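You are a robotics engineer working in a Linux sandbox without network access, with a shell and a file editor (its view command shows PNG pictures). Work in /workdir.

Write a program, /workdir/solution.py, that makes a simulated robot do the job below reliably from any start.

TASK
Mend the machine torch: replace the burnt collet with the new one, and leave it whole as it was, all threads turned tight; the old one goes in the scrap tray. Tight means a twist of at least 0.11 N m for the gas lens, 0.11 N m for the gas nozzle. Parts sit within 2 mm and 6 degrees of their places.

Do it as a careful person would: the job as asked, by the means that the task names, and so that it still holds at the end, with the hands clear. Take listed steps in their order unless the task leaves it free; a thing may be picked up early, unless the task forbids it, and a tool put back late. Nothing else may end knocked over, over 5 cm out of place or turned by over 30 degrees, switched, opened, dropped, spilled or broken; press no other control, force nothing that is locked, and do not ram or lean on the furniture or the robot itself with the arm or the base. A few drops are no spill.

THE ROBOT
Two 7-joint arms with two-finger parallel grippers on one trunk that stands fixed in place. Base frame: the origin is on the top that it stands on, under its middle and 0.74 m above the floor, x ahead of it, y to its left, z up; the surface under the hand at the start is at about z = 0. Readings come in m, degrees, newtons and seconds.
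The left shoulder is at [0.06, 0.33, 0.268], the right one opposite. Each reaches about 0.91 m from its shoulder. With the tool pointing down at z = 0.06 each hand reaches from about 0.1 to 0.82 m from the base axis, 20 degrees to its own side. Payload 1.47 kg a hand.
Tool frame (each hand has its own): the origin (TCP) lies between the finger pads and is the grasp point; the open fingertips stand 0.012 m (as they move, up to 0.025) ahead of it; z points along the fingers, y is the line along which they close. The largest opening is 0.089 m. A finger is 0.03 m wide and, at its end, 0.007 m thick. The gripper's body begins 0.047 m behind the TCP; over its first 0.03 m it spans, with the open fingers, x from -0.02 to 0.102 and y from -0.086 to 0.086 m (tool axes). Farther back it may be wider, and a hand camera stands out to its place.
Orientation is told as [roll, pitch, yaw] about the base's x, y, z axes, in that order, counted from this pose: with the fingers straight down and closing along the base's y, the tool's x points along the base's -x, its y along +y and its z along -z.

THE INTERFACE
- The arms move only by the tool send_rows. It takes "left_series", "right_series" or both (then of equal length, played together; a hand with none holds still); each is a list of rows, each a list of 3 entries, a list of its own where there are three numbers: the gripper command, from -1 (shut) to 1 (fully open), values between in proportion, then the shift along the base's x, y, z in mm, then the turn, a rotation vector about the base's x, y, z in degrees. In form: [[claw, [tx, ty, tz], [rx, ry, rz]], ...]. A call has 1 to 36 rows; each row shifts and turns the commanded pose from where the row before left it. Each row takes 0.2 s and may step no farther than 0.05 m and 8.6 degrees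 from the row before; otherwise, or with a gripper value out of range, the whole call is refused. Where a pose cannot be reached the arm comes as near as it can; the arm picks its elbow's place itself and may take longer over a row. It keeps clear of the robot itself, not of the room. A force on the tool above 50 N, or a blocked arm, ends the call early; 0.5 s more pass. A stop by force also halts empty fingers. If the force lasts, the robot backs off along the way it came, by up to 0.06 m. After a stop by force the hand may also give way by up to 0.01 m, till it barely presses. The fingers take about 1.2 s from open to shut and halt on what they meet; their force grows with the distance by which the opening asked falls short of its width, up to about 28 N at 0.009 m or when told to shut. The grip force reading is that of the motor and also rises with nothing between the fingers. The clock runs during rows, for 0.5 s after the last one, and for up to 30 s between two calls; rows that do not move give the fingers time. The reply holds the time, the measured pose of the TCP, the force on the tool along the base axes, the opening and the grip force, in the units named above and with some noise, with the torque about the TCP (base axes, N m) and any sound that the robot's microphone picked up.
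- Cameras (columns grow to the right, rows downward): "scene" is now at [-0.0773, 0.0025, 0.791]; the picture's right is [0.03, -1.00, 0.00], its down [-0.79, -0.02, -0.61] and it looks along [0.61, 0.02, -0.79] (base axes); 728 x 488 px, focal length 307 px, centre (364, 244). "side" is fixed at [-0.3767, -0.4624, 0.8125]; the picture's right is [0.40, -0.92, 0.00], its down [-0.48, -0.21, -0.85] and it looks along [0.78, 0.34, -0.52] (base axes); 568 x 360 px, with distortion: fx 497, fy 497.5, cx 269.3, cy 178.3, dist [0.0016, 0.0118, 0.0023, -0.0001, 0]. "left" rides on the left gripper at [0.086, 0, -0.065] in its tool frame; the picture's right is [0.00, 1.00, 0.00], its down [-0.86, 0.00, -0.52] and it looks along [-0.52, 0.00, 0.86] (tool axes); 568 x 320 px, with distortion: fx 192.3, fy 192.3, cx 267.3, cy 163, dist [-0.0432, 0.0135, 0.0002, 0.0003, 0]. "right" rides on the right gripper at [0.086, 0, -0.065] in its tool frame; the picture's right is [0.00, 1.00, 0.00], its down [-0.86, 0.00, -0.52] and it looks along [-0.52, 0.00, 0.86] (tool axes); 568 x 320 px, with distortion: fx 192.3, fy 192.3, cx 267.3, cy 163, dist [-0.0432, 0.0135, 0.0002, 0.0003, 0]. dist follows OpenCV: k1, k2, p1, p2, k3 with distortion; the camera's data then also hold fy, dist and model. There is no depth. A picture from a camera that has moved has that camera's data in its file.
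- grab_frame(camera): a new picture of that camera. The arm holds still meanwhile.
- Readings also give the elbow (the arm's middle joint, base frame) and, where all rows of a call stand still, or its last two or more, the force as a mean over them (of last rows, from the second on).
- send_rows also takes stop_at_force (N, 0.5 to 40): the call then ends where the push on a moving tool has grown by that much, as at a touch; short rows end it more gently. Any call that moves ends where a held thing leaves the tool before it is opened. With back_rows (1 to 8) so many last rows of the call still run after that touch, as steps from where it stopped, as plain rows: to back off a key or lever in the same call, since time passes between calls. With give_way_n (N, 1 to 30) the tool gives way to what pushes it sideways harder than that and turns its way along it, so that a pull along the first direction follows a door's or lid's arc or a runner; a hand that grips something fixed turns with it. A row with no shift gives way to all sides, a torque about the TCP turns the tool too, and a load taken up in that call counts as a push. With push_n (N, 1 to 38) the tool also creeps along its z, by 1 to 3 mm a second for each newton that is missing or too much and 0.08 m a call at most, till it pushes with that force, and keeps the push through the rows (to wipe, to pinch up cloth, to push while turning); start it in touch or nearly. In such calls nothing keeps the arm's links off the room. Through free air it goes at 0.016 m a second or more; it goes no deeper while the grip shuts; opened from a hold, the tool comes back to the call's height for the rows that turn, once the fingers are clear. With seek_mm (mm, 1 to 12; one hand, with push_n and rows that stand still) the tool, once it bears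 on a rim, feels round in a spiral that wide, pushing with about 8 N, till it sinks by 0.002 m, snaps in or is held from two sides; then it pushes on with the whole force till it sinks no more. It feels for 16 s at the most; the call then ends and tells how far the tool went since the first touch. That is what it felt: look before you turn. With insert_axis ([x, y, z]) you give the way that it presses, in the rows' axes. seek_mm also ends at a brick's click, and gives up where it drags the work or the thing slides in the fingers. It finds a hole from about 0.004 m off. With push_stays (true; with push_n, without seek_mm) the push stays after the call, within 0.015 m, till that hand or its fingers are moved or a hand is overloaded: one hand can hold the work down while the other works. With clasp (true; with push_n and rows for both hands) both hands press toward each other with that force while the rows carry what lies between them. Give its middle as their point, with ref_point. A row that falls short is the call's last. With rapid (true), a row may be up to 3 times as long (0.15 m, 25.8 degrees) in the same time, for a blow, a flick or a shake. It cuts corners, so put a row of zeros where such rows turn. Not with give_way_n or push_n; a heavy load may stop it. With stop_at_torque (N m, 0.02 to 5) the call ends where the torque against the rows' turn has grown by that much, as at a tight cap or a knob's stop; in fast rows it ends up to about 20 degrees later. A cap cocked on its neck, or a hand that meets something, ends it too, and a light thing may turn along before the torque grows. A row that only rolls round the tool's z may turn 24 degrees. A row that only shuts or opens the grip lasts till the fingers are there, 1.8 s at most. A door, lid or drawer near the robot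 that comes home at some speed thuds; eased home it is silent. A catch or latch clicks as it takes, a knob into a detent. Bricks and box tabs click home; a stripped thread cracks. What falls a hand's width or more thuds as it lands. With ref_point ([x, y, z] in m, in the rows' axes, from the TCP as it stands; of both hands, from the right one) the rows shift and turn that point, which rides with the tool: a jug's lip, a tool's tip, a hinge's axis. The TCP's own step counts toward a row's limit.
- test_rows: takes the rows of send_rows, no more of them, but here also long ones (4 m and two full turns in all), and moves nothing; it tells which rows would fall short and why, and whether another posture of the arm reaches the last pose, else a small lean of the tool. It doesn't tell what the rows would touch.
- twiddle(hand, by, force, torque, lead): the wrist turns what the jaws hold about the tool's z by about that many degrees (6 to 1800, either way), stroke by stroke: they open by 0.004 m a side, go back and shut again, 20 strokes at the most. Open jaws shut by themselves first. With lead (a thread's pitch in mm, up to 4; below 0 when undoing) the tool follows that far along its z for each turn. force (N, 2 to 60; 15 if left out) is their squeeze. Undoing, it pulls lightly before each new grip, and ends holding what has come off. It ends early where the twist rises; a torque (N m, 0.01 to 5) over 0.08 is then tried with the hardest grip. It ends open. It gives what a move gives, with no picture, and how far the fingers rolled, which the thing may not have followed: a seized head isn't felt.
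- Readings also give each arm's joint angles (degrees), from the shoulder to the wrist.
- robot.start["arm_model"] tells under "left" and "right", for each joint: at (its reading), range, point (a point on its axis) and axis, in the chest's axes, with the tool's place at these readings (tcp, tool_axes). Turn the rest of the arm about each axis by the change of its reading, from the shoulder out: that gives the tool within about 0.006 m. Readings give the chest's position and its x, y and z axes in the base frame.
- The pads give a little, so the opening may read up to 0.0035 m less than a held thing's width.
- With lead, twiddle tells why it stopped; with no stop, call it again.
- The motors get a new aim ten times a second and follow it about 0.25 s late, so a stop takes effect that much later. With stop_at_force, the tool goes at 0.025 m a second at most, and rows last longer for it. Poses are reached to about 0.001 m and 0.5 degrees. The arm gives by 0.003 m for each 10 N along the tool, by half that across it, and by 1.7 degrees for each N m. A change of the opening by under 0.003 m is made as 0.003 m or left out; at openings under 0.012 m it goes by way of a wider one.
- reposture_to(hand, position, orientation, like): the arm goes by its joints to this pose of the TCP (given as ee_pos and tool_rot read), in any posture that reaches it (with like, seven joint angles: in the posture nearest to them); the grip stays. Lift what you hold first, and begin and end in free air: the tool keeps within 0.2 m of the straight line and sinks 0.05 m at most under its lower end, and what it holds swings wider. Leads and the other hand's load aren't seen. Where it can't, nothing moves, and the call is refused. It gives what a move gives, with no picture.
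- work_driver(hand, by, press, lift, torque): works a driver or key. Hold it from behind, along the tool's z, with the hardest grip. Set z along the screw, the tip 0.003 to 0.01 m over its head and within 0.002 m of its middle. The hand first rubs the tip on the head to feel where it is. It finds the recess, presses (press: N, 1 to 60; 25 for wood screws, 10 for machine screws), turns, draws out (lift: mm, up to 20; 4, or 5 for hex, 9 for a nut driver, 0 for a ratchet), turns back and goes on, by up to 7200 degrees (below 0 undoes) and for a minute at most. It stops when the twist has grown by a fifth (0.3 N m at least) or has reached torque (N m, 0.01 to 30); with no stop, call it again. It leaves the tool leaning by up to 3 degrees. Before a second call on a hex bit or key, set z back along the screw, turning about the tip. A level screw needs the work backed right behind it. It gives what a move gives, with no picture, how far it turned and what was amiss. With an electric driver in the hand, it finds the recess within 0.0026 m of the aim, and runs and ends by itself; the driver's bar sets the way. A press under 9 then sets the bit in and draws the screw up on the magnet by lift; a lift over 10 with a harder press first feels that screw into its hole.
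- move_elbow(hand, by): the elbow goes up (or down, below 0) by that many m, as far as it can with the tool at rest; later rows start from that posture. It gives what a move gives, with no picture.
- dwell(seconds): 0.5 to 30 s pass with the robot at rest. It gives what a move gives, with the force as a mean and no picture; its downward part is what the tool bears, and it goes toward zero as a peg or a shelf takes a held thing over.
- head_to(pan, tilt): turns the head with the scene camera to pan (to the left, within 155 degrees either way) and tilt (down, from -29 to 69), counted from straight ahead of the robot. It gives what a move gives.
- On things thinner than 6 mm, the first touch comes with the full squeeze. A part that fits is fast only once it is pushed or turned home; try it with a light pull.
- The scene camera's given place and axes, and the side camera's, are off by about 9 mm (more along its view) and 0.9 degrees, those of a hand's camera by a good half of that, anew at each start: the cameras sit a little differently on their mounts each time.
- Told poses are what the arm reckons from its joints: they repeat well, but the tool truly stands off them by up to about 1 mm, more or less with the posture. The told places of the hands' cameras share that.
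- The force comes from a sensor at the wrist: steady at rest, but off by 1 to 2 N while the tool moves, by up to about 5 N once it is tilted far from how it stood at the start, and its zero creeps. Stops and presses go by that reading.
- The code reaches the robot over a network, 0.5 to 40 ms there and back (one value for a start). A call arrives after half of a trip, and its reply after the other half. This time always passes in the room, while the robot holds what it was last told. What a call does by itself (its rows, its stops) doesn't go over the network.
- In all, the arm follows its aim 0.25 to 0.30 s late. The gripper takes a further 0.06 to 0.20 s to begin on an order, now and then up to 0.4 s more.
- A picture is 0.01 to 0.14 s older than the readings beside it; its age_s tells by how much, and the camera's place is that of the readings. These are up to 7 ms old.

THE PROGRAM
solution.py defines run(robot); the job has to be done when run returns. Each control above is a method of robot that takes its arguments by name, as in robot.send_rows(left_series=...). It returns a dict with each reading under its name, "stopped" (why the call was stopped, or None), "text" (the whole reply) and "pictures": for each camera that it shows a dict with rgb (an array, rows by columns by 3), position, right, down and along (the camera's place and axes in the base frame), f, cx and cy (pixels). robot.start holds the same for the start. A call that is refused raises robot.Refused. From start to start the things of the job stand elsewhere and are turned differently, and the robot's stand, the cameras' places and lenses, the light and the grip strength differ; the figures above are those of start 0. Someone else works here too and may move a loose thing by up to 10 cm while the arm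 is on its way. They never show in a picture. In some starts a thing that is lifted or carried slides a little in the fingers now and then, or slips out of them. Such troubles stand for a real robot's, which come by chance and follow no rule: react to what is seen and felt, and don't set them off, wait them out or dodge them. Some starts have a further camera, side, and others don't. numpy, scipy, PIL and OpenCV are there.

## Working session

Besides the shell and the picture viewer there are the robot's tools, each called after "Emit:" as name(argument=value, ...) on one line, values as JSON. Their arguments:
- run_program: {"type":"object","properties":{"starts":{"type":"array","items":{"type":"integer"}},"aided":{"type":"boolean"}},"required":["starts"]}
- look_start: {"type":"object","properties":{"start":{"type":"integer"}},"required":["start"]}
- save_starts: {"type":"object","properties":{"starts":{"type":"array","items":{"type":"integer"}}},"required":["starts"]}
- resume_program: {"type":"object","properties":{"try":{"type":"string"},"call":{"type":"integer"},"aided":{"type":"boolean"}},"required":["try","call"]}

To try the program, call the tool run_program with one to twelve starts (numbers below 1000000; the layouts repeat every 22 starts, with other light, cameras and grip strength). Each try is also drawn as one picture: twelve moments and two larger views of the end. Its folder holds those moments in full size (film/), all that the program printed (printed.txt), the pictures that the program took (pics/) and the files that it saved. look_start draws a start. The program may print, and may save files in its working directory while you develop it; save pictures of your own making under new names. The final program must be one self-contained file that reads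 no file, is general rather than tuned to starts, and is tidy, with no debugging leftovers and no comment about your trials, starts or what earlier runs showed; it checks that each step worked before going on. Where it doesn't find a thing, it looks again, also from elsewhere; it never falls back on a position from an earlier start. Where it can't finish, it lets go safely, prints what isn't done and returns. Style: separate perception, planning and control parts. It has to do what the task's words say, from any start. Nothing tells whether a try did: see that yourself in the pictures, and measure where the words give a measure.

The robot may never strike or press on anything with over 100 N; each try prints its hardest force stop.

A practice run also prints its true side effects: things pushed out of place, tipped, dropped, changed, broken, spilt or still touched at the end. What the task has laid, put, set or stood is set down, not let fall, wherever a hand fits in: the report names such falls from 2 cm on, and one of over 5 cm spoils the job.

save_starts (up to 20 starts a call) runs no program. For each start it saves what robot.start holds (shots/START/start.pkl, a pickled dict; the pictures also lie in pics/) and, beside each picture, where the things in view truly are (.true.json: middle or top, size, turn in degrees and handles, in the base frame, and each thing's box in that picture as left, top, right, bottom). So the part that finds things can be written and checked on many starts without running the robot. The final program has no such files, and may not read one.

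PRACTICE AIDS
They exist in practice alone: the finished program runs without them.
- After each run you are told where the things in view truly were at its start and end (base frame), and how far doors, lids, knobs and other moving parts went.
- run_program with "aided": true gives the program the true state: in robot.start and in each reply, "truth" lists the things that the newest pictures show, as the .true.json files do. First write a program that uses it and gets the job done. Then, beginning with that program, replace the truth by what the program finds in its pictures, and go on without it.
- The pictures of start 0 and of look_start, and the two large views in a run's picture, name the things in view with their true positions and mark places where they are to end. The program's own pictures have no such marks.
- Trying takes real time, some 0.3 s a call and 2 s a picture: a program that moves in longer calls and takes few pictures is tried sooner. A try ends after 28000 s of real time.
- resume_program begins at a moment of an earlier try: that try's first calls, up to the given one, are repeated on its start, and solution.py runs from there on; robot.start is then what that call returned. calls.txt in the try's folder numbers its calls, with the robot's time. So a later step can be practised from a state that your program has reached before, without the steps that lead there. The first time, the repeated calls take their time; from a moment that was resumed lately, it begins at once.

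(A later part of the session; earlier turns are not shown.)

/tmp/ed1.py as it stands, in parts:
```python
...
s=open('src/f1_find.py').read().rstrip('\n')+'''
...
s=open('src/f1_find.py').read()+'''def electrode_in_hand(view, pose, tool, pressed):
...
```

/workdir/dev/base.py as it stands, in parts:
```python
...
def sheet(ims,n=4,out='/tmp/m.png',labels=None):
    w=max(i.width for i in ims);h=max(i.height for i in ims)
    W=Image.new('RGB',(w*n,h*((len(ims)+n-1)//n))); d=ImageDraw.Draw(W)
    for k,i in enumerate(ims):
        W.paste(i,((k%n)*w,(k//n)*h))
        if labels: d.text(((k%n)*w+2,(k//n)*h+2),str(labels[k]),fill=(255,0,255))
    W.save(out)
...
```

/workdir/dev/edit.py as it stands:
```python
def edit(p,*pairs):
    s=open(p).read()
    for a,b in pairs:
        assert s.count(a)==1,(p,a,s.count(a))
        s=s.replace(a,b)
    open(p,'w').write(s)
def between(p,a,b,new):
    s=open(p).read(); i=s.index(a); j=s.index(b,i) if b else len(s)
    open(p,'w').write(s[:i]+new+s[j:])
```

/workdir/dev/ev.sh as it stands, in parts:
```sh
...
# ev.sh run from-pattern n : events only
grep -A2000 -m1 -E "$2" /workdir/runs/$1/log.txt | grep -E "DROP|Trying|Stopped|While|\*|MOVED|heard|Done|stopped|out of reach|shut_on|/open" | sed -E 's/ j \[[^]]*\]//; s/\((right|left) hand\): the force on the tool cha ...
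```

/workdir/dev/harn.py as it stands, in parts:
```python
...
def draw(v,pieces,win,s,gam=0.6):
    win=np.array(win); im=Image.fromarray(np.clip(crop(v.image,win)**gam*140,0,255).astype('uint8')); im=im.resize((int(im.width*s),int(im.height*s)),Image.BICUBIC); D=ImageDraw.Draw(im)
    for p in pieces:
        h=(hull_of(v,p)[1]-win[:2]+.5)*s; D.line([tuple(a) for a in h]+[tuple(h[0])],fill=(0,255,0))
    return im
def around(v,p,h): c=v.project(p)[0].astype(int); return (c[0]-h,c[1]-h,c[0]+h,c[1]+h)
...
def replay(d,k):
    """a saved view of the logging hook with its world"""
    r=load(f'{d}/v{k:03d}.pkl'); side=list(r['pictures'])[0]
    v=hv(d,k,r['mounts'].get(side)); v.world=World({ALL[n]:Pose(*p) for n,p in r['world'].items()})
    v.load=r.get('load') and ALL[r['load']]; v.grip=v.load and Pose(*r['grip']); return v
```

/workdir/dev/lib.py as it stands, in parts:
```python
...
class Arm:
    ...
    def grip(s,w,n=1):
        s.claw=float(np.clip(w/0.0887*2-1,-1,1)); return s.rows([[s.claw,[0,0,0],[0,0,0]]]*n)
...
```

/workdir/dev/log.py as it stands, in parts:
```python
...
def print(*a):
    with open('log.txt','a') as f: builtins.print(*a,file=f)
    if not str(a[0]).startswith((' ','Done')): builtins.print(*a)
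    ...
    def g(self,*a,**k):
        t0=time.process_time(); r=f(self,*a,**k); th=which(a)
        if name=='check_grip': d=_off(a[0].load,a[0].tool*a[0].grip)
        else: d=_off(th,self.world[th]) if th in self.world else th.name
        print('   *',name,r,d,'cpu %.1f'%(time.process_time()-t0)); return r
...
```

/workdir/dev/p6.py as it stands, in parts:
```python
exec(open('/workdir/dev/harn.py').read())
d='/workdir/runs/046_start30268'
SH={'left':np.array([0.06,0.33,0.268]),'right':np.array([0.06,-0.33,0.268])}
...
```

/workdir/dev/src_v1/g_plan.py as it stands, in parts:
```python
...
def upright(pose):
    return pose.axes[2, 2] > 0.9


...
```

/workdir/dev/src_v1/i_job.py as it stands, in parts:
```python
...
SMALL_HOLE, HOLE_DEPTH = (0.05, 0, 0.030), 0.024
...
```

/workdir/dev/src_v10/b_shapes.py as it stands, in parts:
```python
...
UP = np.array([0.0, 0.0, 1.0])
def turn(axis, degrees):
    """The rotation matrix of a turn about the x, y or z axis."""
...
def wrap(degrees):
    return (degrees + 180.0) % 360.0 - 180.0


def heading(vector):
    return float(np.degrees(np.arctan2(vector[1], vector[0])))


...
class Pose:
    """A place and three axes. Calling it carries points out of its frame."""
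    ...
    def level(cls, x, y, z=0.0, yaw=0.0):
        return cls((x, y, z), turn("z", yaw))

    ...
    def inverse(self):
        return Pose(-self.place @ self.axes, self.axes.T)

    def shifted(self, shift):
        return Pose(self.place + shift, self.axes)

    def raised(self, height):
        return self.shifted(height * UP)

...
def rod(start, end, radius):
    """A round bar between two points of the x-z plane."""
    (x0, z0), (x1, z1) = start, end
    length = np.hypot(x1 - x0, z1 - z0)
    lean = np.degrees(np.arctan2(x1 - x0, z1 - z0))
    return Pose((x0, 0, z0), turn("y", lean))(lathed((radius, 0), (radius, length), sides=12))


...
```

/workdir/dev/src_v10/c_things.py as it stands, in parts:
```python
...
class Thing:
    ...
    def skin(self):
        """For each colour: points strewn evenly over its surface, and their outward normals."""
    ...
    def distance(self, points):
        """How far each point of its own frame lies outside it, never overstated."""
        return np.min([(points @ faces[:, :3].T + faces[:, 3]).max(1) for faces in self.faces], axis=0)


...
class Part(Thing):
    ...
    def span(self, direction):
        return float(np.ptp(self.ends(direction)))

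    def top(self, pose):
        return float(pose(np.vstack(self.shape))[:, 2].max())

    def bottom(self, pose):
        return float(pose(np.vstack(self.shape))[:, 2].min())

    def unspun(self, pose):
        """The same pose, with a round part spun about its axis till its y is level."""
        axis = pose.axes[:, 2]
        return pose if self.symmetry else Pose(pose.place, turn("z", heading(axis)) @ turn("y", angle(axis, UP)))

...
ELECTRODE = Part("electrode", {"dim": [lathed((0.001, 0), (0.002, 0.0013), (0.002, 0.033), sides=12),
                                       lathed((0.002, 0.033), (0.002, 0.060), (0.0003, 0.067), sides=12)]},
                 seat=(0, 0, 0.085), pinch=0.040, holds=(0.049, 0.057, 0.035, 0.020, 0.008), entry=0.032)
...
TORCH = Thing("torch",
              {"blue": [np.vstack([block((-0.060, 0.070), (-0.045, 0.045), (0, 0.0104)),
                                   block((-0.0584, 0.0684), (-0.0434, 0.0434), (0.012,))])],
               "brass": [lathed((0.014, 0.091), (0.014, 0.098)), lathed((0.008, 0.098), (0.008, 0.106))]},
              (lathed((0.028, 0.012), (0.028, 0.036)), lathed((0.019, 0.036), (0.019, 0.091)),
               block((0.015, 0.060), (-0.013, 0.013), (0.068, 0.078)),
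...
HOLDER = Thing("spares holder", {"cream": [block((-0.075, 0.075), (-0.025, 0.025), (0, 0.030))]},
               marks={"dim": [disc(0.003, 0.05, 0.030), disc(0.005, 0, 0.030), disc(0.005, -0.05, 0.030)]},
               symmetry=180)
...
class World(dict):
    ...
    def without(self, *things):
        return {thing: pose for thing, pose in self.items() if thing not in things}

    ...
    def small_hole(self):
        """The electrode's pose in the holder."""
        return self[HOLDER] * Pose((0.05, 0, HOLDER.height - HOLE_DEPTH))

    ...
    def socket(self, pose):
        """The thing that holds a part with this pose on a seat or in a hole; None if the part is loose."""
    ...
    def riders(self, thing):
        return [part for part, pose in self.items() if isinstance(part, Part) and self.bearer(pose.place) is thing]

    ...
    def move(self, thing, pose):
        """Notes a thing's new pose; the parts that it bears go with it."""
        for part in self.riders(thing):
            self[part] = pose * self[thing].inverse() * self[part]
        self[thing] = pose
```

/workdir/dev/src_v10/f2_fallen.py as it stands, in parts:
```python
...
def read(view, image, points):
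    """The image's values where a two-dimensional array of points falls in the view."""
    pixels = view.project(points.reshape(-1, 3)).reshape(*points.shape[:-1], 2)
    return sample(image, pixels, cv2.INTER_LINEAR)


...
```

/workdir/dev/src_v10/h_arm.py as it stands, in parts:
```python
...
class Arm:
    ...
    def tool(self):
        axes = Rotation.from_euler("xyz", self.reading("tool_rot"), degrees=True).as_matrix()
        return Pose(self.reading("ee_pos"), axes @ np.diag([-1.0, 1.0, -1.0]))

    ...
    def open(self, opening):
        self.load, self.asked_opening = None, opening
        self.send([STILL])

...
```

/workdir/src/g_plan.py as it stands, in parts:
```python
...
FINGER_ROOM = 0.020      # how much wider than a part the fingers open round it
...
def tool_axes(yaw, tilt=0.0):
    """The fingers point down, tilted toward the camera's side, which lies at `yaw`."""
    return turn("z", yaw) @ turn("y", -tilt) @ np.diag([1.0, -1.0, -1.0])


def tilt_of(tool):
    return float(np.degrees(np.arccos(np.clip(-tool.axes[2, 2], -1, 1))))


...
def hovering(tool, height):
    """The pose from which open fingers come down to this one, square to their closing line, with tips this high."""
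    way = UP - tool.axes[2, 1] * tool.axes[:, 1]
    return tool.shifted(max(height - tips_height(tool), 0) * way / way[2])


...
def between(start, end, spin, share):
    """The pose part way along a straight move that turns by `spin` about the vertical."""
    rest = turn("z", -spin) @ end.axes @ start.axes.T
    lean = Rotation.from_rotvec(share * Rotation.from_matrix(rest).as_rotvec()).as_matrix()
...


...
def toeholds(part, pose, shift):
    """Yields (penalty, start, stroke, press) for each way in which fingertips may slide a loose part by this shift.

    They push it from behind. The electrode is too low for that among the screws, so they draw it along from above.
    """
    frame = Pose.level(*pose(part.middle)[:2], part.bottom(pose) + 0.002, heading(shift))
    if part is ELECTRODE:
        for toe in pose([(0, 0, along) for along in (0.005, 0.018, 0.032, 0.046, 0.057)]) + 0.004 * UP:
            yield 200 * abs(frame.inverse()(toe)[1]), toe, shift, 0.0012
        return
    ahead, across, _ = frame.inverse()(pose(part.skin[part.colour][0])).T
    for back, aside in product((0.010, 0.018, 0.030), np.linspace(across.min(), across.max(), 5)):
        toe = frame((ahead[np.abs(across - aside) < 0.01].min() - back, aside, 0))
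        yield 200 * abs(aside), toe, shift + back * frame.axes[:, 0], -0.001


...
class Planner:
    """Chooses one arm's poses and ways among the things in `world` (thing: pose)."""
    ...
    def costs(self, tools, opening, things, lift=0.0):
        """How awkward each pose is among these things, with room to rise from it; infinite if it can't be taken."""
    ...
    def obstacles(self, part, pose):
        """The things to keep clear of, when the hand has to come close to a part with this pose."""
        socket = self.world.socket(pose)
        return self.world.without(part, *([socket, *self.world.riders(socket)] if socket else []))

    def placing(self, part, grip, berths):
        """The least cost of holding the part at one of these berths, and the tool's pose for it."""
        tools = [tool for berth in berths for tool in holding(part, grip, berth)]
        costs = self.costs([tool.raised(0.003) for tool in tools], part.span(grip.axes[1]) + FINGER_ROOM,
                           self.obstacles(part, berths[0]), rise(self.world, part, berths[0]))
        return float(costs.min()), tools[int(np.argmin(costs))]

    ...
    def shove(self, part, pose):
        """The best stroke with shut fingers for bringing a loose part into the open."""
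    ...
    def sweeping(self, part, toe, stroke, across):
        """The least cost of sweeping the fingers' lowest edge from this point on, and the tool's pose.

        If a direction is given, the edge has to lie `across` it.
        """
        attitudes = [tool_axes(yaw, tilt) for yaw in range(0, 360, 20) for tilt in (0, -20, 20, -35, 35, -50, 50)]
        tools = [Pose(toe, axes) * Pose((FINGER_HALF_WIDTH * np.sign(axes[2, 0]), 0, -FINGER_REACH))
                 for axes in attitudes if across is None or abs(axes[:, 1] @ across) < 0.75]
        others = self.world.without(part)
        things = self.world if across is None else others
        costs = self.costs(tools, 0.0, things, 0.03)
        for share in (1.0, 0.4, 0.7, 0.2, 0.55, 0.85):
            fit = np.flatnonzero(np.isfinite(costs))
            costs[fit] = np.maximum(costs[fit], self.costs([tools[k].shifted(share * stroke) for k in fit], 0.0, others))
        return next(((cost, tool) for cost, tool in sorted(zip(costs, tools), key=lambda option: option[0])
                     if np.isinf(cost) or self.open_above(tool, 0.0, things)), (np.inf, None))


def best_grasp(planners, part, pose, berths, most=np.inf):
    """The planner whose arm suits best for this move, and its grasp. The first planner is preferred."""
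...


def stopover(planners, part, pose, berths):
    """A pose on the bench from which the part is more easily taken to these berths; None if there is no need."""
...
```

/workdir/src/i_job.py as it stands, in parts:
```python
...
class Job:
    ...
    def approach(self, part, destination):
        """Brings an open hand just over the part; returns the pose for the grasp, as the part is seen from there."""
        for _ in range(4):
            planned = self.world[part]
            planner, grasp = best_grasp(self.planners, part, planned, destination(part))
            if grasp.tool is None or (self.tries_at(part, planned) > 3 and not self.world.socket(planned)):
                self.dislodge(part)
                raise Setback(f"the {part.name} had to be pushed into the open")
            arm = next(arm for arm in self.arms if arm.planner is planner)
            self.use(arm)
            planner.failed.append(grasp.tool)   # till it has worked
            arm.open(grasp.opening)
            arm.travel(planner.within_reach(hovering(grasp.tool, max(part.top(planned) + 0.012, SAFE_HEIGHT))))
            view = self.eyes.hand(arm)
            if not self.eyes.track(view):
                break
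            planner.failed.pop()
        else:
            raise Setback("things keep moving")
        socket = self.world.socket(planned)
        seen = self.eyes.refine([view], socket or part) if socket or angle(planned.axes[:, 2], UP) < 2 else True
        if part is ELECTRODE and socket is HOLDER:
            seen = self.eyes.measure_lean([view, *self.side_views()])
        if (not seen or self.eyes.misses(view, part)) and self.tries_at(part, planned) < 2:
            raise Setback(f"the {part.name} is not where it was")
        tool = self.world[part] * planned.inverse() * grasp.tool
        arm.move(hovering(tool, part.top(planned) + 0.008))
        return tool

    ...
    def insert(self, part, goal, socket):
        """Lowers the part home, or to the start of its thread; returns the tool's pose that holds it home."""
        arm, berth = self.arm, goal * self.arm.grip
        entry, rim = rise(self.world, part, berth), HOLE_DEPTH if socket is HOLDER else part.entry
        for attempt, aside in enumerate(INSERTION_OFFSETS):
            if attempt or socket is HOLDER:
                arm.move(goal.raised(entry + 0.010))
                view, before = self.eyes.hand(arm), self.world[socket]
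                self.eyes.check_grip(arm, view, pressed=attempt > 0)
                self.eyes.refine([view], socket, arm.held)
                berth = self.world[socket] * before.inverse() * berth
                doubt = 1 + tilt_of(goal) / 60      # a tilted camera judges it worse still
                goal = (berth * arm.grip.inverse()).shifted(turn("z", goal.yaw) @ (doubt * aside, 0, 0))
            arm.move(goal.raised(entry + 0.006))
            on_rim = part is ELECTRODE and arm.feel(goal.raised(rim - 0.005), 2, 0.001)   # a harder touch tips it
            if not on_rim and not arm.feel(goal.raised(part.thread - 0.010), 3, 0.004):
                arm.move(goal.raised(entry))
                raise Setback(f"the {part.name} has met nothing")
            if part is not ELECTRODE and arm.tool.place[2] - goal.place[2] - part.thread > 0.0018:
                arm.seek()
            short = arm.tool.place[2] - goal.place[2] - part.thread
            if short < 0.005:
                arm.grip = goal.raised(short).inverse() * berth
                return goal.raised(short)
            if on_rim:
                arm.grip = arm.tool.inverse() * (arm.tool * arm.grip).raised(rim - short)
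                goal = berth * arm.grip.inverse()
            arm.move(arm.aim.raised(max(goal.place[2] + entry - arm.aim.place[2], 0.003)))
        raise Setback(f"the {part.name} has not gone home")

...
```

```bash
cd /workdir; uptime; ps aux --sort=-%cpu | head -4 | cut -c1-150; grep -E "DROP|Trying|Stopped|MOVED|SHOVE|OK|find_part|dislodge/(feel|move)|fallen|shut_on" runs/048_start30268/log.txt | sed -E 's/ j \[[^]]*\]//; s/\((right|left) hand\): the force on the tool changed by as much as was asked.*/TOUCH/; s#/follow/send2?##; s#/send2##; s/ e \[[^]]*\]//; s/ Tz [-0-9.]*//; s/ cpu.*//' | grep -v "free_hand/open" | cut -c1-165 | head -90
```

```text
 00:00:34 up 19:04,  0 users,  load average: 0.06, 0.18, 0.22
USER       PID %CPU %MEM    VSZ   RSS TTY      STAT START   TIME COMMAND
root      2595  0.5  0.0      0     0 ?        I    Dec26   6:00 [kdamond.0]
root         1  0.5  0.3  69116 15832 ?        S<Ll Dec26   5:57 /process_api --firecracker-init --addr 0.0.0.0:2024 --max-ws-buffer-size 32768 --bloc
   * find_part True electrode at [ 0.5504 -0.0223  0.014 ] yaw -50.4 lean 90.0 ERR [ 1.9 -1.   0. ] tyaw 39.0 ttilt 90
SHOVE electrode [ 0.5714 -0.0474  0.014 ]
      r dislodge/feel/follow 7 t 529.3 p [0.561, -0.033, 0.0553] r [-0.3, 34.8, 119.7] F [-0.7, -0.3, 1.5] w 0.0 stopped in row 5 TOUCH
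Trying again, since the electrode had to be pushed into the open.
   * find_part True electrode at [ 0.5503 -0.022   0.014 ] yaw -52.9 lean 90.0 ERR [ 1.2 -1.1  0. ] tyaw 39.0 ttilt 90
SHOVE electrode [ 0.5707 -0.0475  0.014 ]
      r dislodge/feel/follow 7 t 605.5 p [0.5518, -0.023, 0.0442] r [-0.5, 34.7, 119.4] F [0.0, -0.1, 0.5] w 0.0 stopped in row 7 TOUCH
      r dislodge/feel/follow 11 t 609.3 p [0.5089, 0.002, 0.043] r [-0.5, 34.7, 119.4] F [0.2, -0.2, -0.6] w 0.0 
Trying again, since the electrode had to be pushed into the open.
   MOVED pointed tungsten electrode [0.57, -0.047, 0.014] [0.546, -0.041, 0.014] -146.0 90
   * find_part True electrode at [ 0.5285 -0.0137  0.014 ] yaw -57.0 lean 90.0 ERR [ 1.8 -0.   0. ] tyaw -146.0 ttilt 90
Trying again, since the arm has fallen short.
   * find_part True electrode at [ 0.5283 -0.0133  0.014 ] yaw -58.3 lean 90.0 ERR [1.5 0.2 0. ] tyaw -146.0 ttilt 90
Trying again, since the arm has fallen short.
   * find_part True electrode at [ 0.5284 -0.0133  0.014 ] yaw -53.1 lean 90.0 ERR [1.8 0.3 0. ] tyaw -146.0 ttilt 90
Trying again, since the arm has fallen short.
   * find_part True electrode at [ 0.5281 -0.013   0.014 ] yaw -54.1 lean 90.0 ERR [1.2 0.4 0. ] tyaw -146.0 ttilt 90
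SHOVE electrode [ 0.5467 -0.0399  0.014 ]
      r dislodge/feel/follow 7 t 837.1 p [0.5407, -0.0305, 0.0415] r [0.1, -20.0, -39.9] F [-0.4, -0.1, -0.3] w 0.0 
      r dislodge/feel/follow 12 t 840.1 p [0.5157, 0.0132, 0.0416] r [0.1, -20.0, -39.9] F [-0.3, -0.2, -0.6] w 0.0 
Trying again, since the electrode had to be pushed into the open.
   MOVED pointed tungsten electrode [0.546, -0.041, 0.014] [0.52, -0.048, 0.002] -164.0 90
   * find_part True electrode at [ 0.5115 -0.0177  0.002 ] yaw -73.0 lean 90.0 ERR [ 1.1 -1.8  0. ] tyaw -164.0 ttilt 90
      r pick2/pick/shut_on 1 t 920.1 p [0.5237, -0.0595, 0.0283] r [0.5, 45.3, -72.8] F [-0.5, 0.3, -0.4] w 0.004 
Trying again, since the electrode has not gone home.
   * find_part True electrode at [ 0.5151 -0.1508  0.002 ] yaw 122.2 lean 90.0 ERR [0.7 1.4 0. ] tyaw 30.0 ttilt 90
      r pick2/pick/shut_on 1 t 1051.9 p [0.4869, -0.1009, 0.0284] r [0.4, 44.8, 119.7] F [-0.4, 0.1, -0.3] w 0.004 
OK 0 at 1077.0
      r pick2/pick/shut_on 1 t 1094.7 p [0.4584, -0.0168, 0.0704] r [0.1, -3.6, -75.5] F [-0.3, 0.1, -0.2] w 0.004 
DROP electrode [ 0.546  -0.0278  0.1097] at 1100.3
Trying again, since the electrode has left the fingers.
   * find_part True electrode at [ 0.5464 -0.0257  0.012 ] yaw -164.3 lean 0.0 ERR [-0.6  1.3 -0.5] tyaw -111.0 ttilt 0
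      r pick2/pick/shut_on 1 t 1166.3 p [0.5419, -0.0273, 0.0773] r [0.2, 9.9, -179.1] F [-0.2, 0.3, -0.5] w 0.004 
OK 1 at 1183.6
      r pick2/pick/shut_on 1 t 1199.5 p [0.4589, -0.0209, 0.0702] r [0.6, -0.4, -15.4] F [-0.4, 0.2, -0.3] w 0.004 
DROP electrode [ 0.6221 -0.0562  0.118 ] at 1206.0
Trying again, since the electrode has left the fingers.
   * find_part True electrode at [ 0.6678 -0.0469  0.0143] yaw 91.8 lean 101.9
SHOVE electrode [ 0.6992 -0.0405  0.0075]
      r dislodge/feel/follow 7 t 1282.3 p [0.6849, -0.043, 0.0401] r [0.1, -0.3, -179.6] F [0.1, 0.0, 0.2] w 0.0 stopped in row 7 TOUCH
      r dislodge/feel/follow 11 t 1286.1 p [0.6844, -0.0932, 0.0388] r [0.1, -0.3, -179.6] F [-0.3, 0.0, -0.3] w 0.0 
Trying again, since the electrode had to be pushed into the open.
   MOVED pointed tungsten electrode [0.697, -0.04, 0.008] [0.698, -0.049, 0.008] 91.0 103
   * find_part True electrode at [ 0.6677 -0.0544  0.0134] yaw 54.2 lean 101.0 ERR [ 2.1  0.4 -1. ] tyaw 91.0 ttilt 103
SHOVE electrode [ 0.6994 -0.0488  0.0071]
      r dislodge/feel/follow 7 t 1358.7 p [0.6843, -0.0511, 0.0385] r [0.2, -0.4, 160.7] F [0.2, 0.4, 0.2] w 0.0 stopped in row 7 TOUCH
      r dislodge/feel/follow 11 t 1362.5 p [0.6721, -0.0987, 0.0375] r [0.2, -0.4, 160.7] F [-0.1, 0.1, -0.4] w 0.0 
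Trying again, since the electrode had to be pushed into the open.
   MOVED pointed tungsten electrode [0.698, -0.049, 0.008] [0.691, -0.074, 0.002] -76.0 90
   * find_part True electrode at [ 0.6601 -0.0803  0.002 ] yaw 13.3 lean 90.0 ERR [1.7 1.2 0. ] tyaw -76.0 ttilt 90
      r pick2/pick/shut_on 1 t 1432.2 p [0.7162, -0.0664, 0.0277] r [0.1, -0.5, -165.9] F [-0.3, -0.1, 4.0] w 0.0 
      r pick2/pick/shut_on 1 t 1433.0 p [0.7162, -0.0665, 0.0276] r [0.1, -0.5, -165.9] F [-0.3, -0.1, 3.4] w 0.0 
Trying again, since the fingers have missed the electrode.
   * find_part True electrode at [ 0.6599 -0.0815  0.002 ] yaw 12.7 lean 90.0 ERR [1.5 0.2 0. ] tyaw -76.0 ttilt 90
      r pick2/pick/shut_on 1 t 1500.3 p [0.7082, -0.0707, 0.0246] r [-0.1, -0.1, -166.8] F [0.2, -0.9, 1.7] w 0.004 
   * find_part True electrode at [ 0.2314 -0.1931  0.002 ] yaw 71.9 lean 90.0 ERR [1.7 0.8 0. ] tyaw -17.0 ttilt 90
      r pick2/pick/shut_on 1 t 1566.8 p [0.2471, -0.1427, 0.029] r [0.0, -34.8, -107.8] F [-0.3, 0.0, -0.2] w 0.004 
OK 2 at 1588.3
      r pick2/pick/shut_on 1 t 1607.5 p [0.459, -0.0204, 0.0711] r [-0.2, -0.1, 104.6] F [-0.4, 0.0, 0.0] w 0.004 
DROP electrode [ 0.601  -0.0656  0.1228] at 1613.5
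Trying again, since the electrode has left the fingers.
   * find_part True electrode at [ 0.598  -0.0666  0.014 ] yaw 166.9 lean 90.0 ERR [-1.7  1.6  0. ] tyaw 80.0 ttilt 90
      r pick2/pick/shut_on 1 t 1681.7 p [0.5461, -0.0543, 0.0403] r [0.0, 20.0, 167.7] F [-0.7, -0.1, 2.5] w 0.0037 
Trying again, since the electrode has left the fingers.
   * find_part True electrode at [ 0.6128 -0.0784  0.014 ] yaw 156.5 lean 90.0 ERR [-1.1  1.5  0. ] tyaw 70.0 ttilt 90
SHOVE electrode [ 0.5826 -0.0658  0.014 ]
      r dislodge/feel/follow 7 t 1754.7 p [0.5727, -0.064, 0.0442] r [0.2, 35.2, -59.9] F [-0.5, 0.3, 0.4] w 0.0 stopped in row 7 TOUCH
      r dislodge/feel/follow 12 t 1758.6 p [0.6078, -0.0993, 0.043] r [0.1, 35.2, -59.9] F [-0.5, 0.1, -0.3] w 0.0 
Trying again, since the electrode had to be pushed into the open.
   MOVED pointed tungsten electrode [0.583, -0.067, 0.014] [0.588, -0.088, 0.002] -91.0 90
   * find_part True electrode at [ 0.6188 -0.0885  0.002 ] yaw 177.4 lean 90.0 ERR [-2.6  1.   0. ] tyaw -91.0 ttilt 90
      r pick2/pick/shut_on 1 t 1833.8 p [0.5737, -0.086, 0.0288] r [0.2, 20.0, 177.7] F [-0.8, -0.1, -0.1] w 0.0037 
   * find_part True electrode at [ 0.2113 -0.1438  0.002 ] yaw -33.9 lean 90.0 ERR [ 1.8 -0.4  0. ] tyaw 58.0 ttilt 90
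      r pick2/pick/shut_on 1 t 1895.1 p [0.2607, -0.1737, 0.0285] r [0.8, 45.1, -31.0] F [-1.0, 0.0, 0.0] w 0.004 
OK 3 at 1916.6
      r pick2/pick/shut_on 1 t 1934.3 p [0.4627, -0.0172, 0.0703] r [-3.3, -2.1, -75.1] F [-1.9, -0.7, 0.3] w 0.004 
DROP electrode [0.6344 0.0115 0.121 ] at 1941.0
Trying again, since the electrode has left the fingers.
   MOVED pointed tungsten electrode [0.461, -0.019, 0.04] [0.607, 0.008, 0.014] -84.0 90
   * find_part True electrode at [0.6378 0.0109 0.014 ] yaw -174.7 lean 90.0 ERR [-2.5 -0.5  0. ] tyaw -84.0 ttilt 90
SHOVE electrode [0.6053 0.0076 0.014 ]
Stopped no hand can take the electrode where it has to go
```

```bash
cd /workdir && grep -B7 -m2 "arm has fallen short" runs/048_start30268/log.txt | cut -c1-330; grep -E "^   v[0-9]+" runs/048_start30268/log.txt | tail -2
```

```text
   v018 right look_at
   * find_part True electrode at [ 0.5285 -0.0137  0.014 ] yaw -57.0 lean 90.0 ERR [ 1.8 -0.   0. ] tyaw -146.0 ttilt 90 cpu 12.4
      r pick/approach/open 1 t 658.0 p [0.5899, -0.0097, 0.2279] e [ 0.2 -0.4  0.2] r [-0.1, -0.1, -55.7] F [0.0, 0.0, -0.5] Tz 0.0 w 0.0239 j [-2, 40, 52, 74, -31, 80, -76] 
      r travel/go/follow 12 t 661.1 p [0.566, -0.0665, 0.1082] e [-0.1  0.4 -0.3] r [-0.4, 44.9, -55.2] F [0.1, 0.0, -0.5] Tz 0.01 w 0.0239 j [-30, 61, 62, 88, -9, 68, -100] 
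   v019 right approach
      r move/go/follow 3 t 662.4 p [0.5672, -0.067, 0.0546] e [ 1.1 -0.1  4.1] r [0.3, 45.0, -54.7] F [-2.1, -2.5, 8.2] Tz 0.0 w 0.0236 j [-29, 66, 59, 88, -11, 64, -103] 
      r move/go/follow 2 t 663.4 p [0.5677, -0.0665, 0.0545] e [1.6 0.4 4. ] r [1.0, 45.1, -54.3] F [-2.4, -3.2, 13.8] Tz -0.07 w 0.0236 j [-29, 66, 59, 88, -11, 63, -103] 
Trying again, since the arm has fallen short.
--
   v025 right look_at
   * find_part True electrode at [ 0.5283 -0.0133  0.014 ] yaw -58.3 lean 90.0 ERR [1.5 0.2 0. ] tyaw -146.0 ttilt 90 cpu 10.3
      r pick/approach/open 1 t 712.3 p [0.5892, -0.0094, 0.2275] e [-0.5 -0.1 -0.2] r [-0.1, 0.1, -55.4] F [0.1, 0.1, -0.3] Tz -0.01 w 0.0239 j [-4, 42, 56, 74, -34, 81, -75] 
      r travel/go/follow 38 t 721.3 p [0.5655, -0.0663, 0.108] e [-0.1  0.4 -0.5] r [-0.6, -45.0, 125.2] F [0.1, -0.1, -0.4] Tz 0.01 w 0.0239 j [-14, 45, 36, 88, 18, 68, 62] 
   v026 right approach
      r move/go/follow 3 t 722.6 p [0.5664, -0.0664, 0.0546] e [0.8 0.3 4.1] r [-1.3, -45.1, 125.8] F [-2.0, -2.0, 8.5] Tz 0.02 w 0.0236 j [-14, 51, 35, 89, 16, 63, 59] 
      r move/go/follow 2 t 723.6 p [0.5673, -0.0656, 0.0548] e [1.7 1.1 4.3] r [-0.9, -45.1, 125.5] F [-3.5, -3.0, 16.3] Tz -0.04 w 0.0232 j [-13, 51, 35, 88, 16, 64, 59] 
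Trying again, since the arm has fallen short.
   v158 right look_at
   v159 right look_at
```

```bash
cd /workdir && export OMP_NUM_THREADS=1; cat > dev/s3.py <<'E'
exec(open('/workdir/dev/harn.py').read())
d='/workdir/runs/046_start30268'
vs=[replay(d,k) for k in (113,116,119,122,128)]; T=vs[0].world[TORCH]
def stud(b,r0,r1,z,rad): return Pose(axes=turn('z',b))(rod((r0,z),(r1,z),rad))
ims=[]
for v in vs:
    ims.append(draw(v,[T(stud(-90,0.027,0.033,0.024,0.004)),T(TORCH.plain[0])],around(v,T((0,-0.015,0.024)),40),4.3))
sheet(ims,5)
E
python dev/s3.py; grep -n -A8 "^def rod" src/b_shapes.py
```

```text
87:def rod(start, end, radius):
88-    """A round bar between two points of the x-z plane."""
89-    (x0, z0), (x1, z1) = start, end
90-    length = np.hypot(x1 - x0, z1 - z0)
91-    lean = np.degrees(np.arctan2(x1 - x0, z1 - z0))
92-    return Pose((x0, 0, z0), turn("y", lean))(lathed((radius, 0), (radius, length), sides=12))
93-
94-
95-def placed(shape, pose):
```

View /tmp/m.png

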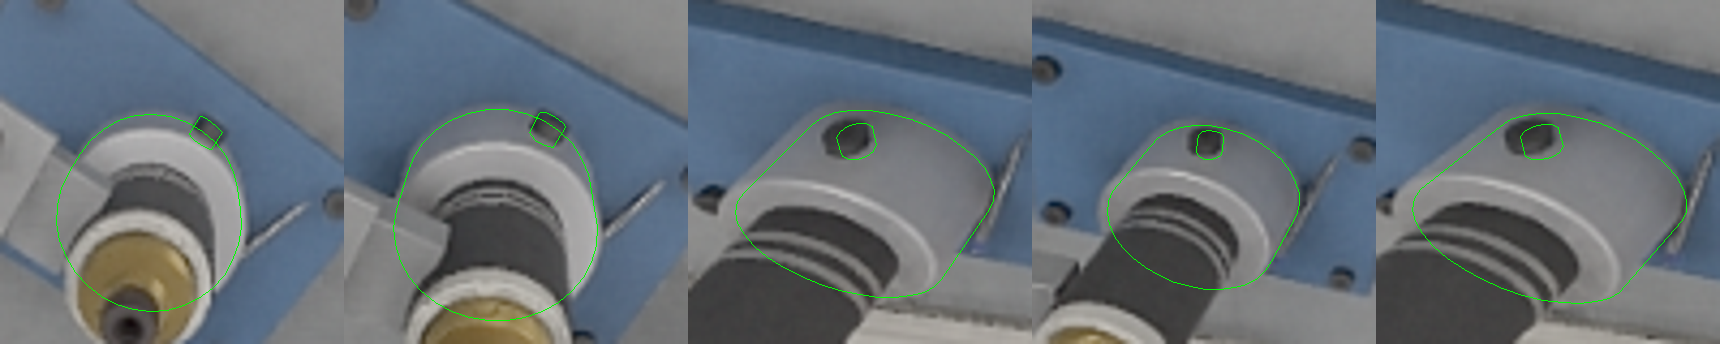

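```bash
cd /workdir && export OMP_NUM_THREADS=1; cat > dev/p7.py <<'E'
exec(open('/workdir/dev/harn.py').read())
from multiprocessing import Pool
d='/workdir/runs/046_start30268'
SH={'left':np.array([0.06,0.33,0.268]),'right':np.array([0.06,-0.33,0.268])}
v=replay(d,83); W=v.world
P=[Planner(s,SH,W) for s in ('right','left')]
def one(c):
    b,off,r=c; T=W[TORCH]
    pose=W[ELECTRODE]=T*Pose(axes=turn('z',b))*Pose((r,-0.0335+off,0.014),turn('z',90)@turn('y',90))
    if TORCH.distance(T.inverse()(pose(ELECTRODE.skin['dim'][0]))).min()<-0.0008: return None
    t=time.time(); g=best_grasp(P,ELECTRODE,pose,[W.small_hole()])[1]
    if g.tool is not None: return f'{b} {off} {r} grasp {g.cost:.0f}'
    if stopover(P,ELECTRODE,pose,[W.small_hole()]) is not None: return f'{b} {off} {r} stopover'
    ss=[p.shove(ELECTRODE,pose) for p in P]; s=min(ss,key=lambda s:s.cost)
    if s.tool is None: return f'{b} {off} {r} NONE'
    return f'{b} {off} {r} shove {s.cost:.0f} press {s.press} dir {wrap(heading(s.shift)-b):.0f} len {np.linalg.norm(s.shift):.3f} tilt {tilt_of(s.tool):.0f} {time.time()-t:.0f}s'
with Pool(2) as p:
    for t in p.imap(one,[(b,o,0.031) for b in range(0,360,30) for o in (-0.012,0,0.012)]):
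        if t: print(t,flush=True)
E
time python dev/p7.py
```

```text
0 -0.012 0.031 shove 2 press 0.0012 dir -90 len 0.050 tilt 50 30s
0 0 0.031 NONE
0 0.012 0.031 NONE
30 -0.012 0.031 NONE
30 0 0.031 NONE
30 0.012 0.031 shove 17 press 0.0012 dir -45 len 0.025 tilt 35 38s
60 -0.012 0.031 NONE
60 0 0.031 NONE
60 0.012 0.031 shove -3 press 0.0012 dir 75 len 0.050 tilt 35 27s
90 -0.012 0.031 NONE
90 0 0.031 NONE
90 0.012 0.031 shove -1 press 0.0012 dir 0 len 0.050 tilt 35 27s
120 -0.012 0.031 NONE
120 0 0.031 shove 3 press 0.0012 dir 75 len 0.050 tilt 50 30s
120 0.012 0.031 shove -3 press 0.0012 dir 75 len 0.050 tilt 35 30s
150 -0.012 0.031 NONE
150 0 0.031 NONE
150 0.012 0.031 shove -3 press 0.0012 dir 45 len 0.050 tilt 35 46s
180 -0.012 0.031 shove 6 press 0.0012 dir 0 len 0.050 tilt 20 34s
180 0 0.031 shove 3 press 0.0012 dir 90 len 0.050 tilt 50 32s
180 0.012 0.031 shove -3 press 0.0012 dir 90 len 0.050 tilt 35 31s
210 -0.012 0.031 shove -2 press 0.0012 dir -45 len 0.050 tilt 35 46s
210 0 0.031 shove 7 press 0.0012 dir 30 len 0.025 tilt 35 47s
210 0.012 0.031 grasp 69
240 -0.012 0.031 shove -5 press 0.0012 dir -90 len 0.050 tilt 20 29s
240 0 0.031 shove -0 press 0.0012 dir -90 len 0.050 tilt 35 29s
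240 0.012 0.031 shove 0 press 0.0012 dir 45 len 0.050 tilt 50 29s
270 -0.012 0.031 shove -1 press 0.0012 dir 15 len 0.050 tilt 35 25s
270 0 0.031 shove 2 press 0.0012 dir -60 len 0.050 tilt 50 27s
270 0.012 0.031 NONE
300 -0.012 0.031 stopover
300 0 0.031 NONE
300 0.012 0.031 NONE
330 -0.012 0.031 shove -1 press 0.0012 dir -90 len 0.050 tilt 35 39s
330 0 0.031 shove 2 press 0.0012 dir -90 len 0.050 tilt 35 38s
Still running in the background as job /tmp/bash_jobs.1000/142af32da897 (pid 20286).
```

```bash
cd /workdir && export OMP_NUM_THREADS=1; pkill -f p7.py; python - <<'E'
import sys; sys.path.insert(0,'/workdir/dev')
from edit import edit, between
g='/workdir/src/g_plan.py'; j='/workdir/src/i_job.py'
between(g,"    They push it from behind. The electrode","    ahead, across, _ = frame.inverse()",
'''    They push it from behind or, since they may ride over the thin electrode, draw that along from above.
    """
    frame = Pose.level(*pose(part.middle)[:2], part.bottom(pose) + 0.002, heading(shift))
    if part is ELECTRODE:
        for along, aside in product((0.003, 0.018, 0.032, 0.046, 0.06), (0, -0.004, 0.004)):
            toe = part.unspun(pose)((0, aside, along)) + 0.004 * UP
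            yield 200 * abs(frame.inverse()(toe)[1]) + 3 * (aside != 0), toe, shift, 0.0012
''')
edit(g,("        yield 200 * abs(aside), toe, shift + back * frame.axes[:, 0], -0.001","        yield 200 * abs(aside) + 3 * (part is ELECTRODE), toe, shift + back * frame.axes[:, 0], -0.001"),
("for tilt in (0, -20, 20, -35, 35, -50, 50)]","for tilt in (0, -20, 20, -35, 35, -48, 48, -58, 58)]"),
("""        attitudes = [tool_axes(yaw, tilt) for yaw in range(0, 360, 20) for tilt in (0, -20, 20, -35, 35, -48, 48, -58, 58)]
""","""        attitudes = [tool_axes(*angles) for angles in product(range(0, 360, 20), (0, -20, 20, -35, 35, -55, 55))]
"""),
("""            costs[fit] = np.maximum(costs[fit], self.costs([tools[k].shifted(share * stroke) for k in fit], 0.0, others))
""","""            later = self.costs([tools[k].shifted(share * stroke) for k in fit], 0.0, others)
            costs[fit] = np.maximum(costs[fit], later)
"""))
edit(j,("        arm.move(hovering(tool, part.top(planned) + 0.008))\n","        arm.move(hovering(tool, part.top(planned) + (0.008 if upright(planned) else 0.03)))\n"))
E
cat > dev/p8.py <<'E'
exec(open('/workdir/dev/harn.py').read())
from multiprocessing import Pool
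d='/workdir/runs/046_start30268'
SH={'left':np.array([0.06,0.33,0.268]),'right':np.array([0.06,-0.33,0.268])}
v=replay(d,83); W=v.world
P=[Planner(s,SH,W) for s in ('right','left')]
def one(c):
    b,off,r=c; T=W[TORCH]
    pose=W[ELECTRODE]=T*Pose(axes=turn('z',b))*Pose((r,-0.0335+off,0.014),turn('z',90)@turn('y',90))
    t=time.time()
    ss=[p.shove(ELECTRODE,pose) for p in P]; s=min(ss,key=lambda s:s.cost)
    if s.tool is None: return f'{b} {off} {r} NONE {time.time()-t:.0f}s'
    return f'{b} {off} {r} shove {s.cost:.0f} press {s.press} dir {wrap(heading(s.shift)-b):.0f} len {np.linalg.norm(s.shift):.3f} tilt {tilt_of(s.tool):.0f} {time.time()-t:.0f}s'
with Pool(2) as p:
    for t in p.imap(one,[(0,0,.031),(30,-.012,.031),(30,0,.031),(60,-.012,.031),(60,0,.031),(90,-.012,.031),(90,0,.031),(85,0,.033),(120,-.012,.031),(150,-.012,.031),(150,0,.031),(270,.012,.031),(300,0,.031),(300,.012,.031)]):
        if t: print(t,flush=True)
E
time timeout 200 python dev/p8.py
```

```text
0 0 0.031 shove 21 press -0.001 dir 30 len 0.055 tilt 55 11s
30 -0.012 0.031 NONE 11s
30 0 0.031 NONE 12s
60 -0.012 0.031 NONE 12s
60 0 0.031 shove 4 press 0.0012 dir 90 len 0.050 tilt 35 11s
90 -0.012 0.031 NONE 17s
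90 0 0.031 shove 9 press 0.0012 dir 60 len 0.025 tilt 55 19s
85 0 0.033 shove 4 press 0.0012 dir 80 len 0.050 tilt 55 16s
120 -0.012 0.031 shove 10 press -0.001 dir 60 len 0.043 tilt 35 20s
150 -0.012 0.031 shove 4 press 0.0012 dir 60 len 0.050 tilt 35 19s
150 0 0.031 shove 2 press 0.0012 dir 60 len 0.050 tilt 35 16s
270 0.012 0.031 shove -5 press 0.0012 dir -60 len 0.050 tilt 55 14s
300 0 0.031 shove -9 press 0.0012 dir -90 len 0.050 tilt 35 11s
300 0.012 0.031 NONE 14s
real	1m43.351s
user	3m18.077s
sys	0m2.924s
```

```bash
cd /workdir && python - <<'E'
import sys; sys.path.insert(0,'/workdir/dev')
from edit import edit, between
j='/workdir/src/i_job.py'
edit(j,("        arm.move(hovering(tool, part.top(planned) + (0.008 if upright(planned) else 0.03)))\n",
"""        clutter = 0.0 if upright(planned) else 0.045    # round a fallen part, the rest of the way is felt
        arm.move(hovering(tool, max(part.top(planned) + 0.008, clutter)))
"""))
E
grep -B75 -m1 "not gone home" runs/048_start30268/log.txt | grep -E "check_grip|refine|insert/feel" | sed -E 's/ j \[[^]]*\]//; s/\((right|left) hand\): the force on the tool changed by as much as was asked.*/TOUCH/; s#/follow/send2?##; s/ e \[[^]]*\]//; s/ Tz [-0-9.]*//; s/ cpu.*//' | cut -c1-170; grep -n -A32 "^def electrode_in_hand" src/*.py | cut -d- -f3- | cut -c1-130
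```

```text
   * check_grip None electrode at [ 0.4596 -0.0188  0.0809] yaw -60.5 lean 0.2 ERR [-0.4  0.2  1.4] tyaw -107.0 ttilt 0
   * refine True spares holder at [ 0.4104 -0.019   0.    ] yaw -0.9 lean 0.0 ERR [0.4 1.  0. ] tyaw 0.0 ttilt 0
   * check_grip None electrode at [ 0.4596 -0.02    0.0478] yaw -61.0 lean 0.1 ERR [-0.3  0.1  1.3] tyaw -108.0 ttilt 0
   * refine True spares holder at [ 0.4105 -0.0193  0.    ] yaw -1.2 lean 0.0 ERR [0.5 0.7 0. ] tyaw 0.0 ttilt 0
      r insert/feel/follow 21 t 936.7 p [0.4472, 0.0029, 0.0688] r [-0.2, -45.0, -60.9] F [-0.6, -0.2, -0.5] w 0.004 
      r insert/feel/follow 9 t 938.3 p [0.4474, 0.0032, 0.0578] r [-0.2, -45.0, -60.9] F [-0.7, 0.1, 0.5] w 0.004 stopped in row 5 TOUCH
   * check_grip None electrode at [ 0.4598 -0.0203  0.0479] yaw -61.0 lean 0.1 ERR [-0.1 -0.3  1.4] tyaw -108.0 ttilt 0
   * refine True spares holder at [ 0.4106 -0.0187  0.    ] yaw -1.5 lean 0.0 ERR [0.6 1.3 0. ] tyaw 0.0 ttilt 0
      r insert/feel/follow 21 t 946.5 p [0.4474, 0.0033, 0.07] r [-0.2, -45.0, -61.4] F [-0.6, -0.1, -0.5] w 0.004 
      r insert/feel/follow 9 t 948.1 p [0.4478, 0.0037, 0.058] r [-0.2, -45.0, -61.4] F [-0.5, 0.1, 0.0] w 0.004 stopped in row 6 TOUCH
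   * check_grip None electrode at [ 0.4598 -0.0196  0.0481] yaw -61.5 lean 0.1 ERR [-0.1 -0.6  1.6] tyaw -108.0 ttilt 0
   * refine True spares holder at [ 0.4106 -0.0191  0.    ] yaw -1.3 lean 0.0 ERR [0.6 0.9 0. ] tyaw 0.0 ttilt 0
      r insert/feel/follow 20 t 955.1 p [0.4463, 0.0053, 0.0755] r [-0.2, -45.0, -61.4] F [-0.3, 0.0, 0.2] w 0.004 stopped in row 15 TOUCH
   * check_grip None electrode at [ 0.4594 -0.0203  0.0491] yaw -61.5 lean 0.1 ERR [-0.5 -0.2  1.6] tyaw -108.0 ttilt 1
   * refine True spares holder at [ 0.4107 -0.019   0.    ] yaw -1.4 lean 0.0 ERR [0.7 1.  0. ] tyaw 0.0 ttilt 0
      r insert/feel/follow 21 t 962.1 p [0.449, 0.0013, 0.0755] r [-0.2, -45.0, -61.4] F [-0.4, 0.2, 0.1] w 0.004 stopped in row 16 TOUCH
   * check_grip None electrode at [ 0.46   -0.0206  0.0489] yaw -61.5 lean 0.1 ERR [ 0.1 -0.5  1.4] tyaw -108.0 ttilt 1
   * refine True spares holder at [ 0.4107 -0.0195  0.    ] yaw -1.2 lean 0.0 ERR [0.7 0.5 0. ] tyaw 0.0 ttilt 0
      r insert/feel/follow 21 t 969.2 p [0.4455, 0.0064, 0.0757] r [-0.2, -45.0, -61.0] F [-0.6, 0.1, 0.1] w 0.004 stopped in row 15 TOUCH
   * check_grip None electrode at [ 0.46   -0.0208  0.0497] yaw -61.1 lean 0.1 ERR [0.  0.2 1.2] tyaw -108.0 ttilt 1
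   * refine True spares holder at [ 0.4105 -0.0195  0.    ] yaw -1.2 lean 0.0 ERR [0.5 0.5 0. ] tyaw 0.0 ttilt 0
      r insert/feel/follow 20 t 976.0 p [0.4498, -0.001, 0.0756] r [-0.1, -45.0, -61.0] F [-0.6, 0.1, 0.2] w 0.004 stopped in row 14 TOUCH
src/f1_find.py:125:def electrode_in_hand(view, pose, tool, pressed):
    """The held electrode's pose, by its band. When it is pressed, it tips about the fingertips."""
    frame = Pose.level(*pose(BAND), tool.yaw)
    ray = band_ray(view, frame.place)
    if ray is None:
        return pose
    shift, slide = (onto_ray(view, ray, frame, np.array(spread)) for spread in ((4, 3, 1), (1, 8, 12)))
    if angle(ray, -UP) > 60:    # seen from the side, a shift toward the camera doesn't show
        return pose.shifted(frame.axes @ slide)
    if pressed:
        pivot = pose((0, 0, pose.inverse()(tool((0, 0, FINGER_REACH)))[2]))
        return Pose(pivot, swung(frame.place - pivot, frame(shift) - pivot)) * pose.shifted(-pivot)
    return pose.shifted(frame.axes @ (slide if abs(shift[0]) > 0.0018 and slide[2] < 0 else shift))


def part_in_hand(view, part, pose, tool, pressed, others):
    """The pose of any other held part, by its outline."""
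    frame = Pose.level(*pose((0, 0, part.pinch)), tool.yaw)
    ahead, _, above = (view.camera.place - pose(part.middle)) @ frame.axes
    slope = ahead / max(above, 0.01)    # the shift that looks like a unit of slide

    def fit(start, shift=0.0, slide=0.0, lean=0.0):
        fitted, share = measure([view], part, start, frame, (shift, 0.0007, slide, 0, lean, 0), others, (4, 2, 1.5))
        return (fitted, share) if share > 0.35 else (pose, 0.0)

    slid, share = pose, 0.0
    if slope > 0.35:
        slid, share = max((fit(pose.raised(-slide), slide=0.005) for slide in (0, 0.005, 0.010, 0.015)),
                          key=lambda result: result[1] + 4 * (result[0].place[2] - pose.place[2]))
    shift, lean = slope * (pose.place[2] - slid.place[2]), 0.0 if part.thread else 3.0
    shifted, rival = fit(pose.shifted(shift * frame.axes[:, 0]), shift=0.001, lean=lean * pressed)
    if slope < 2 and (shift < 0.0012 or rival > share + 0.15):
        return shifted
```

```bash
cd /workdir && export OMP_NUM_THREADS=1; python - <<'E'
import sys; sys.path.insert(0,'/workdir/dev')
from edit import edit, between
g='/workdir/src/g_plan.py'; j='/workdir/src/i_job.py'
edit(g,("""        socket = self.world.socket(pose)
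        return self.world.without(part, *([socket, *self.world.riders(socket)] if socket else []))
""","""        seated = self.world.socket(pose) is TORCH
        return self.world.without(part, *([TORCH, *self.world.riders(TORCH)] if seated else []))
"""),
("""        costs = self.costs([tool.raised(0.003) for tool in tools], part.span(grip.axes[1]) + FINGER_ROOM,
""","""        short = HOLE_DEPTH / 2 if self.world.socket(berths[0]) is HOLDER else 0.003
        costs = self.costs([tool.raised(short) for tool in tools], part.span(grip.axes[1]) + FINGER_ROOM,
"""))
edit(j,("            if short < 0.005:\n","            if short < (HOLE_DEPTH / 2 if socket is HOLDER else 0.005):\n"))
E
awk 'length>120{print FILENAME": "FNR}' src/*.py; cp -r src dev/src_v11; dev/build.sh dev/log.py
```

```text
(no output)
```

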